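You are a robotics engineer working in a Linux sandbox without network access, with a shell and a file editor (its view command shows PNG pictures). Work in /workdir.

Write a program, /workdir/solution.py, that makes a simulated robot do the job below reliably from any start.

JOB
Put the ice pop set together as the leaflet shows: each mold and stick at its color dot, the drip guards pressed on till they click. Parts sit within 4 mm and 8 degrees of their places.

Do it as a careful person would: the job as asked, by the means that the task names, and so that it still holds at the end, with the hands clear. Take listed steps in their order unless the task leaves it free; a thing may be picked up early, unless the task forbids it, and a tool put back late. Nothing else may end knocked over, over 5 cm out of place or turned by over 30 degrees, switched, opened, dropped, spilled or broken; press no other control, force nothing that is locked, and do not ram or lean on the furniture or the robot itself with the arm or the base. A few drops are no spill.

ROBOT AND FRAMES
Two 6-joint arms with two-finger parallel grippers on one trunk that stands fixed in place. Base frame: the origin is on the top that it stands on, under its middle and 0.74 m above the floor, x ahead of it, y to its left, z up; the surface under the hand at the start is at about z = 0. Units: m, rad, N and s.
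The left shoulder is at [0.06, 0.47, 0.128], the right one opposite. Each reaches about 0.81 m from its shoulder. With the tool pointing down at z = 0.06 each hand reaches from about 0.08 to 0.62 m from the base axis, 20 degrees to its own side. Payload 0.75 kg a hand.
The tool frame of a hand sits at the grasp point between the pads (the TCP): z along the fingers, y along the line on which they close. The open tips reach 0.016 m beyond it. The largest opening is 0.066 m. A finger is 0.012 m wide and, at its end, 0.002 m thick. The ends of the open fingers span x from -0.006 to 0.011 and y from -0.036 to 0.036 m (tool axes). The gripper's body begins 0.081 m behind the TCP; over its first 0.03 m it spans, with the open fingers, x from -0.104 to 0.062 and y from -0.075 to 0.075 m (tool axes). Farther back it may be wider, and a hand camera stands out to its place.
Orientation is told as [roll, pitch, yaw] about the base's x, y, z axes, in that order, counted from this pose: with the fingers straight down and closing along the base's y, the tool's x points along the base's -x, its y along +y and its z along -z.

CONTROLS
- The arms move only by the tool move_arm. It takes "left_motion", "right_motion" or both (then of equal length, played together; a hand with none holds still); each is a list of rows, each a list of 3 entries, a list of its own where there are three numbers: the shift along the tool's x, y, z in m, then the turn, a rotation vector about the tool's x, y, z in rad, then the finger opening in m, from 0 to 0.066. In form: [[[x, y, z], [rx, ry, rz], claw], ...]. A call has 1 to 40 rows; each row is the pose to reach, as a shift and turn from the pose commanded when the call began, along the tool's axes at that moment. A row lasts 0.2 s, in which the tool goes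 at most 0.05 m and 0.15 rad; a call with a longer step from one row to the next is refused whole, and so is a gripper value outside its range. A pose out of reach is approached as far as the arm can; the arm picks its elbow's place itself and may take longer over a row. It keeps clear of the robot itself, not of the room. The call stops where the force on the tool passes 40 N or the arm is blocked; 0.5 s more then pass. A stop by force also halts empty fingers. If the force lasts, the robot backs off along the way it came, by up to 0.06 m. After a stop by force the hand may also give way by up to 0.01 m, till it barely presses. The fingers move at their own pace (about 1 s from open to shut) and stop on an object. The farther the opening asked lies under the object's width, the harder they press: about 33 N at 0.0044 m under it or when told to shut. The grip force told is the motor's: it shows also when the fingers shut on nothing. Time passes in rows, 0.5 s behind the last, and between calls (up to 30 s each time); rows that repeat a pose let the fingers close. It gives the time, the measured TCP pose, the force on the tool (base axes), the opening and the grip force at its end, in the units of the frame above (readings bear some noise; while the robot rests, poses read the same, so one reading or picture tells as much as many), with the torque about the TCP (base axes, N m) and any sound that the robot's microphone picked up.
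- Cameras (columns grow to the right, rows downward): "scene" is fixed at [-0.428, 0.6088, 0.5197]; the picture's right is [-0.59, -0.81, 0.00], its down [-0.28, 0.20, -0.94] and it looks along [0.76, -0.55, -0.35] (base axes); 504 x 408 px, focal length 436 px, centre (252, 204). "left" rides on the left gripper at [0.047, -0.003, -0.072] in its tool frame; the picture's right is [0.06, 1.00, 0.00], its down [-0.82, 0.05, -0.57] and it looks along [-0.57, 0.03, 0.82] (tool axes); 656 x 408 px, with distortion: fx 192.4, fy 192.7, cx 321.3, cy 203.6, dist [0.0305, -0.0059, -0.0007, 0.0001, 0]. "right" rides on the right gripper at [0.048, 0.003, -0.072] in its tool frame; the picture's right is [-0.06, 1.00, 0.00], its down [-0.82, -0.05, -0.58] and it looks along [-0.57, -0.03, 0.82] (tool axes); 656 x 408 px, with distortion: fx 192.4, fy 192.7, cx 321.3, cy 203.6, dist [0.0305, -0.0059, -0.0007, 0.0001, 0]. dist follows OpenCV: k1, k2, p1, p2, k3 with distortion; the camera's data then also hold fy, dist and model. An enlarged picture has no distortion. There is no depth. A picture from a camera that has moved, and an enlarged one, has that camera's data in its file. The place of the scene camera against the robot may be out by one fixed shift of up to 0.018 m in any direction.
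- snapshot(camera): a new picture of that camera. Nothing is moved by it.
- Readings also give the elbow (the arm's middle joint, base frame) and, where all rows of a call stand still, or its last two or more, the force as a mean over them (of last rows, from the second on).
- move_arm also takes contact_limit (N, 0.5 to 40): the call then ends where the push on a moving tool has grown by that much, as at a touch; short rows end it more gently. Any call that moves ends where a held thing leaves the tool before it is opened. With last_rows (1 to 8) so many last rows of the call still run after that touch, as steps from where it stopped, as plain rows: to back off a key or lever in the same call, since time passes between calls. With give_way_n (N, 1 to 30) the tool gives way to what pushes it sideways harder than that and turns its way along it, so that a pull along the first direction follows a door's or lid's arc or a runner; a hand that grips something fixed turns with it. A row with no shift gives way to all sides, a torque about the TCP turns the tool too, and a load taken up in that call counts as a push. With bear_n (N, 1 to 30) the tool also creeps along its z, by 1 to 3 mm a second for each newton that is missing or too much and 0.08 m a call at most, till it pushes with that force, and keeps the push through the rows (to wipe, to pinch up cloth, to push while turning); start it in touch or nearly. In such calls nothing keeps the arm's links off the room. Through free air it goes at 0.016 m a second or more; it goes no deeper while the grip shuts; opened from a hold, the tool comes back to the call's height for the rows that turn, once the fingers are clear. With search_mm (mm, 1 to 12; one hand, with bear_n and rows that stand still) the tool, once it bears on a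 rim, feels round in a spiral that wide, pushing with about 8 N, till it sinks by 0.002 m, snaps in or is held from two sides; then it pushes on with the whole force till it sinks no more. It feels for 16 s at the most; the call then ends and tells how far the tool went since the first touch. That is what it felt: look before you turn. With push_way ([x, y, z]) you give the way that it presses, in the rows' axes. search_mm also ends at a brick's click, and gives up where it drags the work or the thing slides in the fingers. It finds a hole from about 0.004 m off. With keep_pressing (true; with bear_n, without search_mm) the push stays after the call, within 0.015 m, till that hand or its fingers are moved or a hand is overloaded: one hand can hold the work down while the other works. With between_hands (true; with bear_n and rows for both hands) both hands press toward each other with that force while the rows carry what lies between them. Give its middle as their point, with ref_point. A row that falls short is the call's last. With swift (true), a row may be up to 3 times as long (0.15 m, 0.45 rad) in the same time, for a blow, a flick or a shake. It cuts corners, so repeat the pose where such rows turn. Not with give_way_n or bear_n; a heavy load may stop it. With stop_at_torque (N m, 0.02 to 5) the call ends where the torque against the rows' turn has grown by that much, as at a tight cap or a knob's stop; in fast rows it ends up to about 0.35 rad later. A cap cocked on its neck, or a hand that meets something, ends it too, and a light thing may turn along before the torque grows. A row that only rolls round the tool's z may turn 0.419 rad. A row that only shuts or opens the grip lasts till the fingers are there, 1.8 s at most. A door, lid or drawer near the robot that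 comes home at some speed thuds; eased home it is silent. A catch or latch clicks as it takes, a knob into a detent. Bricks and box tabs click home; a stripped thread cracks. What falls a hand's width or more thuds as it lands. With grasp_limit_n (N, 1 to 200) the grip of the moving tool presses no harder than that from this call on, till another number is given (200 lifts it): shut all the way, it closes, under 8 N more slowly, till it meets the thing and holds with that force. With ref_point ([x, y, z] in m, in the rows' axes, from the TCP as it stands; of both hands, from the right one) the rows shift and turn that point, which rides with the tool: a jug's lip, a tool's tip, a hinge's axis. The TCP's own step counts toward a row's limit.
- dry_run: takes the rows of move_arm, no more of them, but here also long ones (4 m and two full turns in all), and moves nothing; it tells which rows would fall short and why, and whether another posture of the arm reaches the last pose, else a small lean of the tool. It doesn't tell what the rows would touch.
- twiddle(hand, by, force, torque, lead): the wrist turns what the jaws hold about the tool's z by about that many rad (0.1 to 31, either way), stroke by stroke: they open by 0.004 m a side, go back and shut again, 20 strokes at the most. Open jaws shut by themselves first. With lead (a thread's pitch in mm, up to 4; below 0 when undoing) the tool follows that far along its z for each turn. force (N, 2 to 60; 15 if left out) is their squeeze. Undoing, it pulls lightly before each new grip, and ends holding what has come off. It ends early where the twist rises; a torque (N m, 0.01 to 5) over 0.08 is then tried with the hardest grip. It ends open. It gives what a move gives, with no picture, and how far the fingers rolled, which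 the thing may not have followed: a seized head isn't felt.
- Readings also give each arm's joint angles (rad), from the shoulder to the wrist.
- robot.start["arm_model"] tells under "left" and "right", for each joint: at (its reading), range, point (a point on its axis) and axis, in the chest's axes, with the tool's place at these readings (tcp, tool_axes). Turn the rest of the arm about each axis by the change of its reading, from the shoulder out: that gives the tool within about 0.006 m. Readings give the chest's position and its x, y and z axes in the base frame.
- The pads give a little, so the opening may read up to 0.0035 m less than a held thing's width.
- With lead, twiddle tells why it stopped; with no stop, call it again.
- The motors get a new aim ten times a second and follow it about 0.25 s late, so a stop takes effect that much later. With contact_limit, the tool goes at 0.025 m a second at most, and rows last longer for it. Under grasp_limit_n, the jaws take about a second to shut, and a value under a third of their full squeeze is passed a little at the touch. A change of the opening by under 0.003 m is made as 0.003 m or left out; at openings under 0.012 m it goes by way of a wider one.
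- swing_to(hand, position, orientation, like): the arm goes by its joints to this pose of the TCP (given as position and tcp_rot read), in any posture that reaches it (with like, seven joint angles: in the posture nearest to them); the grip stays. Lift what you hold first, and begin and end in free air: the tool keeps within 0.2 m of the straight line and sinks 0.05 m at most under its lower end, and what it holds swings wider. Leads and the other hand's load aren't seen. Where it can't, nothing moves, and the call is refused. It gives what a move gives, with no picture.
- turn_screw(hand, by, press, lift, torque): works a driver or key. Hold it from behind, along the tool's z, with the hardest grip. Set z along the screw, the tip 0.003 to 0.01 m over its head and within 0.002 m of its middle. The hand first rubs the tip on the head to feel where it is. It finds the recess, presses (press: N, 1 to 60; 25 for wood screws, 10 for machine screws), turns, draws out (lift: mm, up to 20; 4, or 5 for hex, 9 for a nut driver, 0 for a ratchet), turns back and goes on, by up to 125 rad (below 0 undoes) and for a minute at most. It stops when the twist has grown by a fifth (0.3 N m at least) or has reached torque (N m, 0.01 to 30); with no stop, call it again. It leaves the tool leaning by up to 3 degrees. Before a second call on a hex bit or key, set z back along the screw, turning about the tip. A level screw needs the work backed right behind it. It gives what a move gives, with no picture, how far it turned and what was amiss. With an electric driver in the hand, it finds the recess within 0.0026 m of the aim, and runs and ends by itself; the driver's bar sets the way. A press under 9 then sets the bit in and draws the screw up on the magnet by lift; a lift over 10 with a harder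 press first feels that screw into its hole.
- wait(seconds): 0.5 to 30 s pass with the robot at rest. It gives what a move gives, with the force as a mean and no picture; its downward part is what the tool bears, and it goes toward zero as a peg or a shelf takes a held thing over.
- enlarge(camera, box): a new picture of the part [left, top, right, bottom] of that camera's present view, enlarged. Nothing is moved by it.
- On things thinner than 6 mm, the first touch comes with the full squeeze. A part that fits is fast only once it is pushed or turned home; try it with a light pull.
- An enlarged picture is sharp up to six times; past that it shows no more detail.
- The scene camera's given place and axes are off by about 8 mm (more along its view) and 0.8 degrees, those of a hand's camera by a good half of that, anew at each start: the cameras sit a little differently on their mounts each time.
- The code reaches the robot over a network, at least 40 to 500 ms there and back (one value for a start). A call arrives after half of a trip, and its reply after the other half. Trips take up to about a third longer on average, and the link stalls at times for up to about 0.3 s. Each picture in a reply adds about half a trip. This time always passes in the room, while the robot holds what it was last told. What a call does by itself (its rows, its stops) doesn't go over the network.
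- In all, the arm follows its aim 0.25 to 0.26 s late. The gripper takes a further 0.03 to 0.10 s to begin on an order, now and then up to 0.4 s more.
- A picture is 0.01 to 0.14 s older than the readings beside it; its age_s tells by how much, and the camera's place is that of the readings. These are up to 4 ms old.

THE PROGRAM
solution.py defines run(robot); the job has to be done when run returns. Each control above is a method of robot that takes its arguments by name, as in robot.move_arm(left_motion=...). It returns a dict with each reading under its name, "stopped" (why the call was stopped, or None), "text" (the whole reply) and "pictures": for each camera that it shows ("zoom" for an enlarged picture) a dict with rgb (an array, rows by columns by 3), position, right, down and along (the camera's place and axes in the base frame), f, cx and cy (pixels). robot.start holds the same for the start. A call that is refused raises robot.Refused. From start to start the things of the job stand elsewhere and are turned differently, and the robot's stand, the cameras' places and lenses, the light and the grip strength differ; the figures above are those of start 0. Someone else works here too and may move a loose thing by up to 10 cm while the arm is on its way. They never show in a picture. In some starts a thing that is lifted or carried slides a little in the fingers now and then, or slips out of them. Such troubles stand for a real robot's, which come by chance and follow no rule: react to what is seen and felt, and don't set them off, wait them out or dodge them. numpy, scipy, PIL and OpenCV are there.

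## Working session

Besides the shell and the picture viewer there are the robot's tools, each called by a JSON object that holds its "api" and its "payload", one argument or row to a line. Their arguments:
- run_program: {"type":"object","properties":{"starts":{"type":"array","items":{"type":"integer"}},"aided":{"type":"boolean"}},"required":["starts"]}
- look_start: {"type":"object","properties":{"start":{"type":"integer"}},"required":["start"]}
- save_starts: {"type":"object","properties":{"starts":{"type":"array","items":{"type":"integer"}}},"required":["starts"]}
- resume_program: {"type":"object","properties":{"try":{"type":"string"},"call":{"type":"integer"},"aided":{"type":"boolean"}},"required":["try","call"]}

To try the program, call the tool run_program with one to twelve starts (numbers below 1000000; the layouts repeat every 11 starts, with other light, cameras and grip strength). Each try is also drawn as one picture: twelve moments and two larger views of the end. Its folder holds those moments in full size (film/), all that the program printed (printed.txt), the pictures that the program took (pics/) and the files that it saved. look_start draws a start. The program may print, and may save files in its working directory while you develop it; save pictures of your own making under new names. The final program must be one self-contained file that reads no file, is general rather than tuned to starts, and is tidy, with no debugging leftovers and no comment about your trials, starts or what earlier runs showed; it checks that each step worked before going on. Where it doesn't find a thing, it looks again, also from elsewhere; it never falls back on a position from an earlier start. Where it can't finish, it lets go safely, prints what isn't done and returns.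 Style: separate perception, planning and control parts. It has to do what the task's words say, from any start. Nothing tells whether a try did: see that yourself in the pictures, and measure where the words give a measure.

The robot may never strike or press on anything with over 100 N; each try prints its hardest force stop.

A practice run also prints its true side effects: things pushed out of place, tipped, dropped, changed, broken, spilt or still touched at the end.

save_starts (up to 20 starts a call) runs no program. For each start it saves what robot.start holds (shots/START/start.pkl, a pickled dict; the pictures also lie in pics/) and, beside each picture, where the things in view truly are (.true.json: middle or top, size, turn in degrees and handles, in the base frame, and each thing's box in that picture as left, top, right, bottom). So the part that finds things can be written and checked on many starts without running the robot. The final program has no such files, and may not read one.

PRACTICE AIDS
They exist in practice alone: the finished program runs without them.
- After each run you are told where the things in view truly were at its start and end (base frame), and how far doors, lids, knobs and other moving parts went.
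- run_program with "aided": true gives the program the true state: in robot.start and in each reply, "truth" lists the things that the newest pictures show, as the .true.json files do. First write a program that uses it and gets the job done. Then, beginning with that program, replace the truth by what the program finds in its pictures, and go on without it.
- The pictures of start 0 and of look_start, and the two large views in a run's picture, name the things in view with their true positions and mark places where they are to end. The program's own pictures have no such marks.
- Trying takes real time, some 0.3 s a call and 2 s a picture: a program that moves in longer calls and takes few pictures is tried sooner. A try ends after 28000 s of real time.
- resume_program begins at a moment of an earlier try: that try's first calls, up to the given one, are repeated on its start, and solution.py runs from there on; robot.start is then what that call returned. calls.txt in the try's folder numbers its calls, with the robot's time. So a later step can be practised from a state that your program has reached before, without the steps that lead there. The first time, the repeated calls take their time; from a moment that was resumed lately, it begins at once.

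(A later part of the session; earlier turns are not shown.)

```bash
cd /workdir; cat src/j_job.py
```

```text
# ---------------------------------------------------------------------------------------------------------------------
# The job
# ---------------------------------------------------------------------------------------------------------------------


class Scout:
    """Takes the cameras round to map the table, to calibrate the arms and to find the parts."""

    def __init__(self, arms):
        self.arms, self.scene, self.planner = arms, arms.scene, arms.planner
        self.views = []  # those since something last moved
        self.map_views, self.samples, self.mapping, self.focus, self.lost = [], {}, True, None, {}

    def look(self, arm, box=NEAR_BOX):
        view = arm.look(box)
        self.views.append(view)
        if self.mapping:
            self.map_views.append(view)
        if box == WIDE_BOX:
            self.samples[arm.side] = view
        return view

    def chart(self, finger_margin=1.5 * MM):
        """Draws the map anew, with the colours and the cameras' places as they are now known."""
        for arm in self.arms:
            arm.calibration.palette = Palette([view for view in self.map_views if view.calibration is arm.calibration])
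        for view in self.map_views:
            view.update(finger_margin)
        self.scene.ground = Ground(self.map_views, self.scene.first_seen)

    def choose_homes(self):
        for arm in self.arms:
            self.planner.homes[arm.side] = home_posture(Surroundings(arm.calibration, [], self.scene.ground, arm.record))

    def map_table(self):
        for arm in self.arms:
            self.look(arm, WIDE_BOX)
        self.chart(5 * MM)
        self.choose_homes()
        for _ in self.survey(list(self.views)):
            self.chart(5 * MM)

    def by_nearness(self, point):
        return sorted(self.arms, key=lambda arm: length(SHOULDER[arm.side] - point))

    def survey(self, views):
        """Adds wide views to these till they cover the table; yields after each."""
        for arm in self.arms if self.focus is None else self.by_nearness(self.focus):
            for _ in range(12):
                around = self.planner.surroundings(arm.side)
                if not self.arms.go_to_any(arm, survey_postures(around, arm.joints(), self.samples[arm.side], views, self.focus)):
                    break
                views.append(self.look(arm, WIDE_BOX))
                yield

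    def calibrate(self):
        """Calibrates both arms on views of the stand, and reads its dots."""
        stand, sightings = self.scene.stand, []
        self.scene.first_seen = [Part(STAND, WHITE, stand.pose)]
        self.chart(5 * MM)
        for arm in self.by_nearness(self.views[-1].camera[:3, 3]):
            postures = calibration_postures(self.planner.surroundings(arm.side), stand.pose, 7)
            while postures:
                postures.sort(key=lambda posture: -np.abs(posture - arm.joints()).max())
                if not self.arms.go_to_any(arm, postures.pop()[None]):
                    continue
                view = self.look(arm)
                view.update(5 * MM)
                fit = sight_stand(view, stand.pose)
                if fit.quality <= 0.65:
                    fit = seek_stand(view, CELLS[length(CELLS - stand.pose[:3, 3]) < 0.1])
                if fit.quality > 0.65:
                    sightings.append(Sighting(view, fit))
                    stand.pose = calibrate([each.calibration for each in self.arms], sightings)
            if sum(sighting.view.calibration is arm.calibration and sighting.misfit < 6 for sighting in sightings) < 4:
                self.lose(stand)
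                raise Trouble("the views of the stand do not agree")
        self.scene.first_seen = [Part(STAND, WHITE, stand.pose)]
        self.chart()
        self.choose_homes()
        self.scene.dots = read_dots(stand.pose, [sighting.view for sighting in sightings])

    def close_views(self, spot, count):
        """So many close views of a spot from different sides, recent ones as far as there are any."""
        views = []
        for view in self.views[::-1]:
            ray = view.camera[:3, 3] - spot
            shown = view.locate(spot + rounded_outline(0.035, 0.035, 0.035, 0, 2))[2].all() and length(ray) < 0.3
            if shown and all(unit(ray) @ unit(other.camera[:3, 3] - spot) < np.cos(22 * DEG) for other in views):
                views.append(view)
        for arm in self.by_nearness(spot):
            while len(views) < count:
                if not self.arms.go_to_any(arm, inspection_postures(self.planner.surroundings(arm.side), arm.joints(), spot, views)):
                    break
                views.append(self.look(arm))
        return views[:max(count, 3)]

    def examine(self, shape, colour, spot):
        """The pose of such a part at a spot, if close views show one."""
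        for count, least in ((2, 0.78), (3, 0.73), (4, 0.68)):
            finder = Finder(shape, colour, self.close_views(spot, count), self.scene.parts)
            spots = finder.spots(self.scene.supports(shape, spot, 0.08))
            if not spots:
                break
            spot = spots[0]
            fit = finder.identify(self.scene.supports(shape), spot)
            if fit.quality > least and fit.agreement > 0.45 and fit.support > 60:
                return fit.pose
            if fit.agreement < 0.4:
                break
        return None

    def find_stand(self):
        """Looks for the stand in the views so far, then from close by, then in a new survey."""
        def seek(spot, views):
            outline = spot + rounded_outline(0.1, 0.1, 0.1, 0)
            views = sorted(views, key=lambda view: length(view.camera[:3, 3] - spot) - view.locate(outline)[2].mean())
            return max((seek_stand(view, self.scene.supports(STAND, spot, 0.1)) for view in views[:2]),
                       key=lambda fit: fit.quality, default=Fit(None))

        if not self.views:
            list(self.survey([]))
        spots = Finder(STAND, WHITE, self.views).spots(self.scene.supports(STAND))[:8]
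        for fit in itertools.chain((seek(spot, self.views) for spot in spots),
                                   (seek(spot, self.close_views(spot, 2)) for spot in spots[:4])):
            if fit.quality > 0.72 and fit.support > 150:
                return self.scene.add(Part(STAND, WHITE, fit.pose))
        self.views = []
        raise Trouble("the stand is nowhere to be seen")

    def find(self, shape, colour, rounds=2):
        """Looks for a part where it was lost, in the recent views and then, round after round, all over the table."""
        if (shape, colour) in self.lost and self.take_in(shape, colour, self.lost.pop((shape, colour))):
            return True
        for round_ in range(rounds + 1):
            if round_:
                self.views = []
            tried = []
            for _ in self.survey([]) if round_ else [None] * bool(self.views):
                for spot in Finder(shape, colour, self.views, self.scene.parts).spots(self.scene.supports(shape))[:3]:
                    if all(length(spot - other) > 0.02 for other in tried):
                        tried.append(spot)
                        if self.take_in(shape, colour, spot):
                            return True
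        return False

    def take_in(self, shape, colour, spot):
        pose = self.examine(shape, colour, spot)
        if pose is not None:
            self.scene.add(Part(shape, colour, pose))
            self.scene.first_seen.append(Part(shape, colour, pose))
        return pose is not None

    def take_stock(self, shapes, rounds):
        """Finds the missing parts of these shapes."""
        missing = [(shape, colour) for shape in shapes for colour in self.scene.missing(shape)]
        if any([self.find(shape, colour, rounds) for shape, colour in missing]):
            self.scene.ground = Ground(self.map_views, self.scene.first_seen)

    def lose(self, part):
        """Forgets a part that is not where it was thought to be, and all views that may show it there."""
        self.scene.forget(part)
        self.views, self.focus = [], part.pose[:3, 3]
        self.lost[part.shape, part.colour] = self.focus

    def track(self, part, view, held):
        """Refines a part's pose in a view; tells whether it is there."""
        fit = refit(part, view, [other for other in self.scene.others(part) if other.shape is not STAND] + list(held))
        there = fit.quality > max(0.55, 0.85 - 0.5 * fit.filled)
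        if there:
            self.scene.move(part, fit.pose)
        return there

    def confirm(self, part, view, held=()):
        """Refines the pose of a part, and first of the stand if that bears it; if the part is not there, that is trouble."""
        suspect = part if part.slot is None or self.track(self.scene.stand, view, held) else self.scene.stand
        if not self.track(part, view, held):
            self.lose(suspect)
            raise Trouble(f"the {describe(suspect.shape, suspect.colour)} is not where it was")


class Worker:
    """Picks parts up, sets them down and presses guards home."""

    def __init__(self, arms, scout):
        self.arms, self.scout, self.scene, self.planner = arms, scout, arms.scene, arms.planner

    def pick(self, transfer):
        arm, part = self.arms.by_side[transfer.side], transfer.part
        planned = part.pose
        self.arms.go(arm, arm.calibration.joints(planned @ transfer.grasp @ shift(z=-APPROACH)), opening_for(transfer.width))
        self.scout.confirm(part, arm.look())
        cost = self.planner.pick_costs(arm.side, part, part.pose[None], transfer.width, transfer.grasp[None], 0.0)
        if not sits(part.pose, planned, 5 * MM, 7 * DEG) or np.isinf(cost).all():
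            return
        self.scout.views, self.scout.mapping = [], False
        try:
            for gap in (0.03, 0.008, 0.0):
                arm.glide(part.pose @ transfer.grasp @ shift(z=-gap), free=gap > 0)
            arm.grip(0)
            if not 0.7 * transfer.width < arm.read("opening") < transfer.width + 0.003:
                raise Trouble(f"the fingers missed the {describe(part.shape, part.colour)}")
        except Trouble:
            self.let_go(arm, opening_for(transfer.width))
            self.scout.lose(part)
            raise
        self.scene.forget(part)
        self.arms.carried, transfer.grasp = transfer, centred(invert(part.pose) @ arm.tool(), transfer.grasp)
        arm.glide(shift(z=STEPS[part.shape].lift) @ arm.tool(), step=0.005)
        self.check_hold()

    def let_go(self, arm, opening):
        arm.grip(opening)
        arm.glide(arm.tool() @ shift(z=-APPROACH), onward=False)

    def check_hold(self):
        """Notices if the held part has slipped out."""
        transfer = self.arms.carried
        arm = self.arms.by_side[transfer.side]
        if arm.read("opening") < 0.7 * transfer.width:
            self.arms.carried, self.scout.views, self.scout.focus = None, [], arm.tool()[:3, 3]
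            raise Trouble(f"the {describe(transfer.part.shape, transfer.part.colour)} slipped out")

    def measure_hold(self, arm, lowered=False):
        """Finds how the part sits in the hand; returns the view."""
        self.check_hold()
        transfer, view = self.arms.carried, arm.look()
        part, tool = transfer.part, arm.calibration.tool(view.joints)
        part.pose = tool @ invert(transfer.grasp)
        fit = fit_in_hand(view, part, tool @ PAD, self.scene.parts if lowered else self.scene.others(self.scene.stand))
        if fit.quality < 0.5:
            raise Trouble(f"the {describe(part.shape, part.colour)} does not show well in the hand")
        part.pose, transfer.grasp = fit.pose, invert(fit.pose) @ tool
        return view

    def check_place(self, place, view, part):
        if place.base:
            return self.scout.confirm(place.base, view, [part])
        ring = place.pose[:3, 3] * (1, 1, 0) + np.vstack([rounded_outline(r, r, r, 0) for r in (0.02, 0.04)])
        if (labels_at(view, unexplained(view, [part]), ring) >= RED).sum() > 2:
            self.scene.ground.bare[length(CELLS - place.pose[:3, 3]) < 0.08] = 0
            self.arms.carried.rest = None
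            raise Trouble("the place on the table is taken")

    def unload(self):
        """Brings the held part to its place; if that keeps failing, to a rest on the table."""
        transfer = self.arms.carried
        transfer.attempts += 1
        place = self.planner.place_for(transfer, seat_allowed=transfer.attempts <= 4)
        if place is None or transfer.attempts > 7:
            self.give_up_part()
        else:
            self.put(place)

    def line_up(self, arm, place, planned):
        """Brings the held part just over a place; tells whether that went with the hand about as planned."""
        transfer = self.arms.carried
        part, foot = transfer.part, shift(z=-transfer.part.shape.half[Z])
        for attempt in itertools.count():
            tool, miss = place.pose @ transfer.grasp, (invert(place.pose) @ part.pose @ foot)[:2, 3]
            if not sits(tool, planned, 8 * MM, 6 * DEG):
                return False
            if attempt and (place.base is None or length(miss / STEPS[part.shape].leeway) < 1):
                return True
            if attempt == 3:
                raise Trouble(f"the {describe(part.shape, part.colour)} is not in line")
            arm.line_up(shift(z=place.depth) @ tool, (invert(transfer.grasp) @ foot)[:3, 3])
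            view = self.measure_hold(arm)
            if place.base:
                self.scout.confirm(place.base, view, [part])

    def put(self, place):
        transfer = self.arms.carried
        arm, part, planned = self.arms.by_side[transfer.side], transfer.part, place.pose @ transfer.grasp
        self.arms.go(arm, arm.calibration.joints(lookout(part.shape, place.depth, planned)))
        self.check_place(place, self.measure_hold(arm), part)
        self.scout.views = []
        try:
            if not self.line_up(arm, place, planned):
                return
            arm.lower(place.pose @ transfer.grasp, place.depth)
            self.measure_hold(arm, lowered=True)
            if not sits(part.pose, place.pose, 3 * MM, 5 * DEG):
                raise Trouble(f"the {describe(part.shape, part.colour)} does not sit right")
            self.arms.carried = None
        finally:
            rise = planned[Z, 3] + place.depth + HOVER - arm.tool()[Z, 3]
            if self.arms.carried and rise > 0:
                arm.glide(shift(z=rise) @ arm.tool(), step=0.005)
        part.pose = shift(z=-place.drop) @ part.pose
        self.scene.add(part)
        self.scene.clicked -= {transfer.slot} if part.shape is GUARD and place.base else set()
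        self.let_go(arm, opening_for(transfer.width))
        self.scout.confirm(part, arm.look())

    def press(self, slot, handy):
        guard = self.scene.seated(GUARD, slot)
        plan = self.planner.press(guard, handy)
        if plan is None:
            raise Trouble("no hand can press the guard")
        arm, touch = self.arms.by_side[plan[0]], plan[1]
        self.arms.go(arm, arm.calibration.joints(shift(z=APPROACH) @ guard.pose @ touch), PRESS_OPENING)
        self.scout.confirm(guard, arm.look())
        try:
            for gap in (0.014, 0.004, -0.0005):
                arm.glide(shift(z=gap) @ guard.pose @ touch, free=gap > 0)
            if not arm.press(PRESS_FORCE):
                raise Trouble("the guard did not click")
            self.scene.clicked.add(slot)
        finally:
            arm.glide(shift(z=APPROACH) @ guard.pose @ touch, onward=False)

    def give_up_part(self):
        """Lowers what is held onto the nearest bare place and lets go of it."""
        transfer = self.arms.carried
        arm = self.arms.by_side[transfer.side]
        tool, load = arm.tool(), Part(transfer.part.shape, WHITE, invert(transfer.grasp)).spheres()
        height = lowest_point(tool, np.vstack([load, hand_spheres(transfer.width)]))
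        for spot in self.scene.free_spots(tool[:3, 3], 8):
            low = shift(*(spot[:2] - tool[:2, 3]), -height) @ tool
            if joint_room(arm.calibration.joints(shift(z=np.array([0, 0.05])) @ low)).min() > 0.05:
                self.arms.go(arm, arm.calibration.joints(shift(z=0.05) @ low))
                arm.glide(low, free=False)
                self.arms.carried, self.scout.views, self.scout.focus = None, [], spot
                self.scout.lost[transfer.part.shape, transfer.part.colour] = spot
                return self.let_go(arm, opening_for(transfer.width))
        raise Trouble("there is no place to set the part down")


PRESS_FORCE = 35.0


def describe(shape, colour):
    return f"{COLOUR_NAMES[colour]} {shape.name}" if colour in COLOUR_NAMES else shape.name


class Job:
    """Goes through the leaflet's steps, always on from what is known to be done."""
    MOST_MOVES, MOST_TROUBLES = 120, 25

    def __init__(self, robot):
        self.arms = Arms(robot)
        self.scene, self.planner = self.arms.scene, self.arms.planner
        self.scout = Scout(self.arms)
        self.worker = Worker(self.arms, self.scout)
        self.mapped, self.checked, self.handy, self.presses = False, False, SIDES[0], [0] * 4

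    def unfinished(self, shape):
        return [slot for slot in range(4) if not self.scene.seated(shape, slot)]

    def advance(self):
        """Does the next thing; tells whether there is any point in going on."""
        scene = self.scene
        if not self.mapped:
            self.scout.map_table()
            self.mapped = True
        if scene.stand is None:
            self.scout.find_stand()
        if not scene.dots:
            self.scout.calibrate()
        if self.scout.mapping:
            self.scout.take_stock((MOLD, STICK, GUARD), rounds=0)
        if self.arms.carried:
            self.worker.unload()
            return True
        for slot in range(4):
            if scene.seated(GUARD, slot) and slot not in scene.clicked and self.presses[slot] < 3:
                self.presses[slot] += 1
                self.worker.press(slot, self.handy)
                return True
        for shape in STEPS:
            if self.unfinished(shape):
                self.checked = False
                self.scout.take_stock([shape], rounds=2)
                transfer = self.planner.next_transfer(shape)
                if transfer is not None:
                    self.handy = transfer.side
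                    self.worker.pick(transfer)
                return transfer is not None or not self.unfinished(shape)
        self.checked, checked = True, self.checked
        if not checked:
            self.check_set()
        return not checked

    def check_set(self):
        """Looks the finished set over."""
        view = self.scout.close_views(self.scene.stand.pose[:3, 3] + (0, 0, 0.09), 1)[0]
        for part in [self.scene.stand] + [part for part in self.scene.parts if part.shape is STICK]:
            if view.locate(place_points(part.pose, part.shape.corners))[2].mean() > 0.9:
                self.scout.confirm(part, view)

    def assemble(self):
        for _ in range(self.MOST_MOVES):
            try:
                if self.arms.carried:
                    self.arms.by_side[self.arms.carried.side].grip(0)
                    self.worker.check_hold()
                if self.planner.troubles >= self.MOST_TROUBLES or not self.advance():
                    break
            except Trouble as trouble:
                print(f"Trouble: {trouble}.")
                self.planner.troubles += 1

    def withdraw(self):
        """Sets down what is still held and takes both hands clear."""
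        steps = [self.worker.give_up_part] if self.arms.carried else []
        for step in steps + [lambda arm=arm: self.arms.park(arm) for arm in self.arms if self.planner.homes]:
            try:
                step()
            except Trouble as trouble:
                print(f"Trouble: {trouble}.")

    def shortfalls(self):
        if self.scene.stand is None or not self.scene.dots:
            return ["the stand was not found"]
        names = [COLOUR_NAMES[colour] for colour in self.scene.dots]
        return ([f"no {shape.name} sits at the {names[slot]} dot" for shape in STEPS for slot in self.unfinished(shape)]
                + [f"no click was heard at the {names[slot]} dot" for slot in range(4) if slot not in self.scene.clicked])


def run(robot):
    job = Job(robot)
    job.assemble()
    job.withdraw()
    shortfalls = job.shortfalls()
    print(f"Not done: {'; '.join(shortfalls)}." if shortfalls else "The ice pop set is put together.")
```

```bash
cd /workdir; cat src/f_planning.py
```

```text
# ---------------------------------------------------------------------------------------------------------------------
# Planning
# ---------------------------------------------------------------------------------------------------------------------

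AMPLE = 0.03  # a gap that counts as plenty
OVER_PARTS = 0.145  # a height that clears whatever part stands on the table
APPROACH = 0.045  # the straight stretch before a grip and after a release
HOVER = 0.014  # the height over its entry from which a part goes straight down
PAD = shift(0.003, 0, 0.008)  # the middle of the pads in the tool's frame
TIPS = shift(0.0035, 0, 0.016)
PRESS_OPENING = 0.01
DRAW = 0.03  # how far a wedged mold is drawn along the table
OPEN_HAND = hand_spheres(WIDEST)
HAND_HULL = OPEN_HAND[(OPEN_HAND[:, Z] < -0.075) | (np.abs(OPEN_HAND[:, Y]) > 0.034), :3]


def lowest_point(tools, spheres):
    return (tools[..., Z, :3] @ spheres[:, :3].T - spheres[:, 3]).min(-1) + tools[..., Z, 3]


@dataclass
class Record:
    """The postures that one arm has failed to take."""
    barred: list = field(default_factory=list)  # it was stopped short of them
    unreached: list = field(default_factory=list)  # no way led to them


class Surroundings:
    """What one arm has to keep clear of. Its hand, with what that holds, is given as spheres in the tool's frame."""

    def __init__(self, calibration, blocks, ground, record):
        self.calibration, self.ground = calibration, ground
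        self.barred, self.unreached = np.reshape(record.barred, (-1, 6)), np.reshape(record.unreached, (-1, 6))
        self.blocks = FIXED_BLOCKS + list(blocks)

    def block_gaps(self, points, radii, blocks=None):
        """For each row of spheres the least gap to the table or a block, up to what counts as ample."""
        radii = np.broadcast_to(radii, points.shape[:-1]).ravel()
        flat = points.reshape(-1, 3)
        gaps = np.minimum(flat[:, Z] - radii, AMPLE) if blocks is None else np.full(len(flat), AMPLE)
        lowest = np.argsort(flat[:, Z])
        x, y, z = flat[lowest].T.copy()
        for block in blocks or self.blocks:
            centre, extent = block.pose[:3, 3], np.abs(block.pose[:3, :3]) @ block.half + radii.max(initial=0) + AMPLE
            below = slice(np.searchsorted(z, centre[Z] + extent[Z]))
            near = lowest[below][(np.abs(x[below] - centre[X]) < extent[X]) & (np.abs(y[below] - centre[Y]) < extent[Y])]
            gaps[near] = np.minimum(gaps[near], block.distance(flat[near]) - radii[near])
        return gaps.reshape(points.shape[:-1]).min(-1)

    def clearance(self, joints, spheres):
        """The least gap of arm and hand in each of these postures."""
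        gaps = [np.zeros(0)]
        for first in range(0, joints.size // 6, 500):
            batch = joints.reshape(-1, 6)[first:first + 500]
            _, upper, fore, _, _, _, tool = self.calibration.links(batch)
            arm = np.concatenate([place_points(upper, np.linspace((0, 0, 0.2), (0, 0, 0.3), 3)),
                                  place_points(fore, np.linspace((0, 0, 0), (FOREARM, 0, 0), 8))], 1)
            hand = place_points(tool, spheres[:, :3])
            body = place_points(invert(fore) @ tool, BODY_POINTS[BODY_POINTS[:, Z] > -0.14])
            body[..., X] -= np.clip(body[..., X], 0, FOREARM)
            gaps.append(np.min([self.block_gaps(hand, spheres[:, 3]), self.block_gaps(arm, 0.045),
                                self.block_gaps(place_points(tool_pose(self.calibration.side, batch), HAND_HULL), 0.0, KEEP_OUT),
                                (self.ground.gaps(hand) - spheres[:, 3]).min(-1), 2 * (length(body).min(-1) - 0.035)], 0))
        from_barred = length(joints[..., None, :] - self.barred).min(-1, initial=np.inf)
        return np.minimum(np.concatenate(gaps).reshape(joints.shape[:-1]), 0.1 * (from_barred - 0.15))

    def postures(self, tools, gap):
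        """The joint angles for those of the tool poses that the open hand can take, high over the parts."""
        joints = self.calibration.joints(tools[lowest_point(tools, OPEN_HAND) > OVER_PARTS])
        joints = joints[joint_room(joints) > 0.1]
        return joints[self.clearance(joints, OPEN_HAND) > gap]

    def drawbacks(self, way, spheres, costs):
        """Adds to the costs how awkward it is to visit these tool poses in turn; infinite where it cannot be done."""
        tools = np.stack(np.broadcast_arrays(*way), -3)
        lean = np.arccos(np.clip(-tools[..., 0, Z, Z], -1, 1))
        costs = np.where(lean < 70 * DEG, costs + 0.6 * lean, np.inf)
        able = np.isfinite(costs)
        joints = self.calibration.joints(tools[able])
        room = joint_room(joints).min(-1)
        fine = (room > 0.05) & (np.ptp(joints, axis=1).max(-1) < 1.2) & (lowest_point(tools[able][:, 0], spheres) > 0)
        gaps = np.zeros(len(joints))
        gaps[fine] = self.clearance(joints[fine], spheres).min(-1)
        snags = (np.abs(joints[:, :1, :3] - self.unreached[:, :3]).max(-1, initial=0) < 0.4).sum(1)
        costs[able] += snags + np.where(gaps > 0.3 * MM, 200 * np.maximum(0.005 - gaps, 0) + 20 * np.maximum(0.015 - gaps, 0)
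                                + 3 * np.maximum(0.3 - room, 0), np.inf)
        return costs

    def route(self, start, goal, spheres):
        """Joint angles that lead from one posture to another and keep clear, by way of a third if need be; else None."""
        path = self.arch(start, goal, spheres, 80)
        if path is None:
            stops = high_postures(self)
            for stop in stops[np.argsort(length(stops - start) + length(stops - goal))][:60:4]:
                legs = [self.arch(start, stop, spheres, 12), self.arch(stop, goal, spheres, 12)]
                if legs[0] is not None and legs[1] is not None:
                    return np.vstack(legs)
        return path

    def arch(self, start, goal, spheres, attempts):
        """An arch of joint angles between two postures that keeps clear, and over the parts if it can; else None."""
        ends = np.array([start, goal])
        tools = self.calibration.tool(ends)
        motion = jacobian(self.calibration.side, ends) * np.array([1, 1, 1, 0.15, 0.15, 0.15])[:, None]
        spread = np.swapaxes(motion, 1, 2) @ np.linalg.inv(motion @ np.swapaxes(motion, 1, 2) + 0.002 * np.eye(6))
        share = np.linspace(0, 1, 14 + int(np.abs(goal - start).max() / 0.06))[:, None]
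        end_gaps, end_heights = self.clearance(ends, spheres) - 2 * MM, lowest_point(tools, spheres) - 0.01
        wanted = np.minimum((end_gaps + 0.05 * np.hstack([share, 1 - share])).min(1), 0.02)
        random, options = np.random.default_rng(0), []
        for attempt in range(attempts):
            rise = np.zeros((2, 6))
            rise[:, Z] = 0.04 * attempt if attempt < 8 else random.uniform(0, 0.35, 2)
            if attempt >= 8:
                rise[:, :2] = random.normal(0, 0.0014 * attempt, (2, 2))
            inner = np.clip(ends + (spread @ rise[..., None])[..., 0], JOINT_LOW + 0.03, JOINT_HIGH - 0.03)
            path = ((1 - share) ** 3 * start + 3 * share * (1 - share) ** 2 * inner[0]
                    + 3 * share ** 2 * (1 - share) * inner[1] + share ** 3 * goal)
            along, gaps = self.calibration.tool(path), self.clearance(path, spheres)
            heights = np.minimum((end_heights + 0.7 * length(along[:, None, :2, 3] - tools[:, :2, 3])).min(1), OVER_PARTS)
            if gaps.min() > min(0, *end_gaps) and joint_room(path).min() > min(0, *joint_room(ends) - 0.05):
                options.append((max(0, *wanted - gaps) + 0.2 * max(0, *heights - lowest_point(along, spheres)), path))
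            if options and min(flaw for flaw, _ in options) <= 2e-4 * max(attempt - 7, 0):
                break
        return min(options, key=lambda option: option[0])[1] if options else None


def arm_blocks(calibration, joints):
    """An arm at rest as obstacles for the other one."""
    shoulder, upper, fore, _, wrist, _, tool = calibration.links(joints)
    bend = (upper @ shift(0, 0, UPPER_ARM[Z] + 0.03))[:3, 3]
    return [Block.rod(shoulder[:3, 3], bend, 0.06), Block.rod(fore[:3, 3], wrist[:3, 3], 0.06),
            Block(tool @ shift(-0.028, 0, -0.115), (0.11, 0.1, 0.14))]


def high_postures(around):
    """Postures with the hand pointing down from over everything, spread over the arm's half of the table."""
    outward = np.sign(SHOULDER[around.calibration.side][Y])
    x, y, roll = combinations(np.arange(-0.2, 0.55, 0.075), outward * np.arange(0, 0.7, 0.075), np.arange(8) * 45 * DEG)
    return around.postures(shift(x, y, TALLEST + 0.045) @ turn(Z, roll) @ POINTING_DOWN, 0.02)


def home_posture(around):
    """Where an arm waits out of the way of the other."""
    postures = high_postures(around)
    aside = length(around.calibration.tool(postures)[:, :2, 3] - SHOULDER[around.calibration.side][:2] - (0.2, 0))
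    return postures[np.argmin(aside + 0.02 * np.abs(postures[:, 5]))]


def survey_postures(around, present, sample, views, focus):
    """The postures whose views add much to the views so far, the best first; a sample view tells what they show."""
    cells = CELLS[::5, ::5][around.ground.inward[::5, ::5] > -0.08]
    reaches = {side: length(cells[:, :2] - SHOULDER[side][:2]) for side in SIDES}
    reach = reaches[around.calibration.side]
    cells = cells[(reach > 0.11) & (reach < 0.65) & (reach <= np.min(list(reaches.values()), 0))]
    times = sum((cells_shown(view, cells) for view in views), np.zeros(len(cells)))
    worth = np.maximum(1 - 0.65 * times, 0) * (5 * CELL) ** 2
    if focus is not None:
        worth *= 1 + 10 * np.exp(-(length(cells[:, :2] - focus[:2]) / 0.15) ** 2)
    postures = high_postures(around)
    gains = cells_shown(sample, place_points(sample.camera @ invert(around.calibration.camera(postures)), cells)) @ worth
    order = np.argsort(-gains / (3 + np.abs(postures - present).max(1)))
    return postures[order[gains[order] > 0.008]]


def viewing_postures(around, target, distances):
    """Postures all round that have a point in that part of the hand camera's picture which the fingers leave free."""
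    distance, lean, heading, roll = combinations(distances, np.array([0, 20, 38, 52]) * DEG, np.arange(8) * 45 * DEG,
                                                 np.arange(12) * 30 * DEG)
    tools = (shift(*target) @ turn(Z, heading) @ turn(Y, lean) @ turn(Z, roll - heading) @ POINTING_DOWN
             @ shift(-0.03, 0, -distance))
    return around.postures(tools[(lean > 0) | (heading == 0)], 0.02)


def calibration_postures(around, stand, count):
    """The postures whose views of the stand together tell the most about the arm's errors."""
    postures = viewing_postures(around, stand[:3, 3], (0.17, 0.23, 0.29))
    slopes = around.calibration.sensitivity(postures, stand) / Sighting.NOISE[:, None]
    gains, chosen = np.swapaxes(slopes, 1, 2) @ slopes, []
    information = np.diag(np.r_[Calibration.SPREAD, 0.01, 0.01, 0.05] ** -2.0)
    for _ in range(min(count, len(postures))):
        best = np.argmax(np.linalg.slogdet(information + gains)[1])
        information, gains[best] = information + gains[best], 0
        chosen.append(postures[best])
    return chosen


def inspection_postures(around, present, spot, views):
    """Postures with a close and free view of a spot from another side than these views, the best first."""
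    postures = viewing_postures(around, spot, max(OVER_PARTS + 0.02 - spot[Z], 0.1) + np.array([0, 0.035, 0.07]))
    if not len(postures):
        return postures
    rays = around.calibration.camera(postures)[:, :3, 3] - spot
    blocked = around.block_gaps(spot + rays[:, None] * np.linspace(0.2, 1, 12)[:, None], 0.0) < 0.01
    alike = sum(unit(rays) @ unit(view.camera[:3, 3] - spot) > np.cos(30 * DEG) for view in views)
    return postures[np.argsort(0.3 * np.abs(postures - present).max(1) + 6 * length(rays) + 2 * blocked + 3 * alike)]


def grasps_of(shape):
    """For each of the two ways across a part: its width, tool poses in its frame, and their costs."""
    step, sets = STEPS[shape], []
    height, aside, setback, lean, flip = combinations(step.grips, step.asides, step.setbacks, np.array(step.leans) * DEG, (0, np.pi))
    blocks, (least, most, drawback) = Part(shape, WHITE, np.eye(4)).blocks(), step.good_leans
    lean_costs = drawback * ((lean < least * DEG) | (lean > most * DEG))
    for across, heading, cost in ((X, np.pi / 2, 0.0), (Y, 0.0, step.wide_cost)):
        poses = (turn(Z, heading + flip) @ shift(aside * shape.half[1 - across], 0, height) @ turn(Y, -lean)
                 @ POINTING_DOWN @ invert(PAD) @ shift(z=-setback))
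        body = place_points(poses, BODY_POINTS).reshape(-1, 3)
        tips = place_points(poses @ TIPS, np.outer((-0.005, 0, 0.005), (1, 0, 0))).reshape(-1, 3)
        body_gap, tip_gap = [np.min([block.distance(points) for block in blocks], 0).reshape(len(poses), -1).min(1)
                             for points in (body, tips)]
        free = (body_gap > 0.012) & ((tip_gap < -0.0028) | (setback < 0.004))
        costs = cost + np.abs(aside) + 50 * setback + 20 * (step.grips[0] - height) + lean_costs
        sets.append((2 * shape.half[across], poses[free], costs[free]))
    return sets


GRASPS = {shape: grasps_of(shape) for shape in STEPS}


def hooks():
    """Poses of the open tool in a mold's frame with one fingertip in its mouth, and the ways in which they draw it."""
    lean, heading, sign = combinations(np.array([0, -30, 30, -38, 38, -45, 45]) * DEG, (np.pi / 2, -np.pi / 2), (-1, 1))
    beside = shift(0.0025 * np.sign(lean), sign * (WIDEST / 2 + 0.003), MOLD.half[Z])
    poses = turn(Z, heading) @ beside @ turn(Y, lean) @ POINTING_DOWN @ shift(z=0.008) @ invert(TIPS)
    return poses, shift(y=sign * DRAW)


def centred(grasp, planned):
    """A grasp as the closing fingers leave it: what it differs from the planned one stays only along the pads."""
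    return planned @ PAD @ from_twist(to_twist(invert(planned @ PAD) @ grasp @ PAD) * (1, 0, 1, 0, 1, 0)) @ invert(PAD)


def opening_for(width):
    return min(width + 0.012, WIDEST)


def lookout(shape, depth, tool):
    """The tool's pose from which the camera shows both the held part and where it is to go."""
    aside, above = STEPS[shape].lookout
    return shift(z=depth + above) @ tool @ shift(-aside)


@dataclass
class Place:
    """Where a part can be let go: on a base at a slot or, without a base, on the table."""
    offset: np.ndarray
    base: Part = None
    depth: float = 0.0
    drop: float = 0.0

    @property
    def pose(self):
        return self.offset if self.base is None else self.base.pose @ self.offset


@dataclass
class Transfer:
    """A part's way toward a slot in one hand: straight there, or to a rest on the table."""
    part: Part
    slot: int
    side: str
    width: float
    grasp: np.ndarray
    rest: Place
    cost: float
    attempts: int = 0


class Planner:
    """Chooses arms, grips and places."""
    EASY = 3.0  # a cost up to which no other way is sought
    DETOUR = 1.0
    DEAD_END = 12.0  # the cost of a rest from which no single transfer leads on

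    def __init__(self, scene, calibrations, records):
        self.scene, self.calibrations, self.records, self.homes = scene, calibrations, records, {}
        self.random, self.troubles = np.random.default_rng(0), 0

    def surroundings(self, side, *without, other_joints=None):
        other = SIDES[1 - SIDES.index(side)]
        other_arm = arm_blocks(self.calibrations[other], self.homes[other] if other_joints is None else other_joints)
        return Surroundings(self.calibrations[side], self.scene.blocks(*without) + other_arm, self.scene.ground, self.records[side])

    def whim(self, costs):
        """Varies the costs after troubles, so that the same thing is not tried over and over."""
        return costs + self.random.uniform(0, 0.3 * min(self.troubles, 4), np.shape(costs))

    def seats(self, shape, slot):
        step, base = STEPS[shape], self.scene.seated(STEPS[shape].base, slot)
        return [Place(seat_on_base(shape, slot) @ shift(z=drop) @ turn(Z, flip), base, step.depth - drop, drop)
                for drop in step.drops for flip in (0, np.pi) if base]

    def rests(self, shape, near, way):
        axis, angle = way
        return [Place(shift(*spot) @ turn(Z, heading * DEG) @ shape.resting(turn(axis, angle * DEG)))
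                for spot in self.scene.free_spots(near, 8) for heading in range(0, 360, 30)]

    def pick_costs(self, side, part, poses, width, grasps, costs):
        """The costs of gripping a part in each of the poses (rows) with each of the grasps (columns)."""
        tools = poses[:, None] @ grasps
        way = [tools, tools @ shift(z=-APPROACH), shift(z=STEPS[part.shape].lift) @ tools]
        return self.surroundings(side, part).drawbacks(way, hand_spheres(opening_for(width)), costs)

    def put_costs(self, side, part, places, width, grasps, costs):
        """The costs of setting a part down in each of the places (rows) with each of the grasps (columns)."""
        tools = np.array([place.pose for place in places])[:, None] @ grasps
        depths, drops = np.array([[(place.depth, place.drop)] for place in places]).transpose(2, 0, 1)
        way = [tools, tools @ shift(z=-APPROACH), shift(z=depths + HOVER) @ tools, lookout(part.shape, depths, tools)]
        return self.surroundings(side, part).drawbacks(way, hand_spheres(opening_for(width)), costs + 40 * drops)

    def legs(self, part, slot):
        """For each arm and way across the part: the grasps with their costs where it lies and at its seat."""
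        for side, (width, grasps, costs) in itertools.product(SIDES, GRASPS[part.shape]):
            yield (side, width, grasps, self.pick_costs(side, part, part.pose[None], width, grasps, self.whim(costs))[0],
                   self.put_costs(side, part, self.seats(part.shape, slot), width, grasps, costs).min(0))

    def direct(self, part, slot):
        options = []
        for side, width, grasps, pick, put in self.legs(part, slot):
            best = np.argmin(pick + put)
            options.append(Transfer(part, slot, side, width, grasps[best], None, pick[best] + put[best]))
        return min(options, key=lambda option: option.cost)

    def detour(self, part, slot):
        """The first half of the best way by a rest on the table."""
        legs, options = list(self.legs(part, slot)), []
        for way in STEPS[part.shape].rests:
            rests = self.rests(part.shape, (part.pose[:3, 3] + self.scene.seat(part.shape, slot)[:3, 3]) / 2, way)
            if not rests or any(option.cost < self.DEAD_END / 2 for option in options):
                break
            poses = np.array([rest.pose for rest in rests])
            onward = self.DEAD_END - 2 * poses[:, Z, Z]
            for side, width, grasps, _, put in legs:
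                best = np.argsort(put)[:16]
                onward = np.minimum(onward, self.pick_costs(side, part, poses, width, grasps[best], put[best]).min(1))
            for side, width, grasps, pick, _ in legs:
                best = np.argsort(pick)[:40]
                costs = self.put_costs(side, part, rests, width, grasps[best], pick[best] + self.DETOUR + onward[:, None] / 2)
                row, column = np.unravel_index(np.argmin(costs), costs.shape)
                options.append(Transfer(part, slot, side, width, grasps[best[column]], rests[row], costs[row, column]))
        return options

    def next_transfer(self, shape):
        """The most awkward of the easy transfers, as it would only get harder; failing that the best of all, or None."""
        tasks = [[(part, slot) for part in self.scene.parts
                  if part.shape is shape and part.colour == self.scene.colour(shape, slot) and not part.fixed]
                 for slot in self.scene.open_seats(shape)]
        options = [min((self.direct(*task) for task in choices), key=lambda option: option.cost)
                   for choices in tasks if choices]
        if any(option.cost < self.EASY for option in options):
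            return max((option for option in options if option.cost < self.EASY), key=lambda option: option.cost)
        for task in itertools.chain(*tasks):
            options += self.detour(*task)
            if min(option.cost for option in options) < self.DEAD_END / 2:
                break
        return min((option for option in options if np.isfinite(option.cost)), key=lambda option: option.cost, default=None)

    def place_for(self, transfer, seat_allowed):
        """The best place for a held part, as it sits in the hand: its seat, the planned rest or any other; or None."""
        part = transfer.part
        choices = [self.seats(part.shape, transfer.slot)] if seat_allowed and transfer.rest is None else []
        choices += [[transfer.rest]] if transfer.rest else []
        choices = itertools.chain(choices, (self.rests(part.shape, self.scene.stand.pose[:3, 3], way)
                                            for way in STEPS[part.shape].rests))
        for places in filter(None, choices):
            costs = self.put_costs(transfer.side, part, places, transfer.width, transfer.grasp[None], 0.0)[:, 0]
            if np.isfinite(costs.min()):
                return places[np.argmin(costs)]
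        return None

    def draw_out(self, mold):
        """For a mold that cannot be gripped where it lies: an arm, a hook and the way to draw it out; else None."""
        if mold.pose[Z, 3] > 0.03 or any(np.isfinite(self.pick_costs(side, mold, mold.pose[None], *grasps)).any()
                                         for side in SIDES for grasps in GRASPS[MOLD]):
            return None
        poses, draws = hooks()
        tools = mold.pose @ poses
        drawn = place_points(tools @ draws @ draws @ invert(tools) @ mold.pose, MOLD.filling)
        options = []
        for side in SIDES:
            around = self.surroundings(side, mold)
            free = (around.block_gaps(drawn, 0.0, around.blocks) > -0.003) & (np.abs(tools[:, Z, Y]) < 0.2)
            costs = around.drawbacks([tools, tools @ shift(z=-APPROACH)], OPEN_HAND, self.whim(np.where(free, 0, np.inf)))
            costs = around.drawbacks([tools @ draws, tools @ draws @ shift(z=-APPROACH)], hand_spheres(PRESS_OPENING), costs)
            options.append((costs.min(), side, poses[np.argmin(costs)], draws[np.argmin(costs)]))
        cost, *plan = min(options, key=lambda option: option[0])
        return plan if np.isfinite(cost) else None

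    def press(self, guard, handy):
        """An arm and a pose of its tool in the guard's frame with the fingertips on the guard's floor, or None."""
        heading, lean = combinations(np.arange(4) * np.pi / 2, np.array([0, -12, 12, -24, 24]) * DEG)
        poses = (shift(z=TRAY_FLOOR + 0.0065 * np.abs(np.sin(lean))) @ turn(Z, heading) @ turn(Y, lean)
                 @ POINTING_DOWN @ invert(TIPS))
        way = [guard.pose @ poses, shift(z=APPROACH) @ guard.pose @ poses]
        costs = np.array([self.surroundings(side, guard).drawbacks(way, hand_spheres(PRESS_OPENING),
                                                                   self.whim(np.abs(lean) + 0.4 * (side != handy)))
                          for side in SIDES])
        side, best = np.unravel_index(np.argmin(costs), costs.shape)
        return (SIDES[side], poses[best]) if np.isfinite(costs.min()) else None
```

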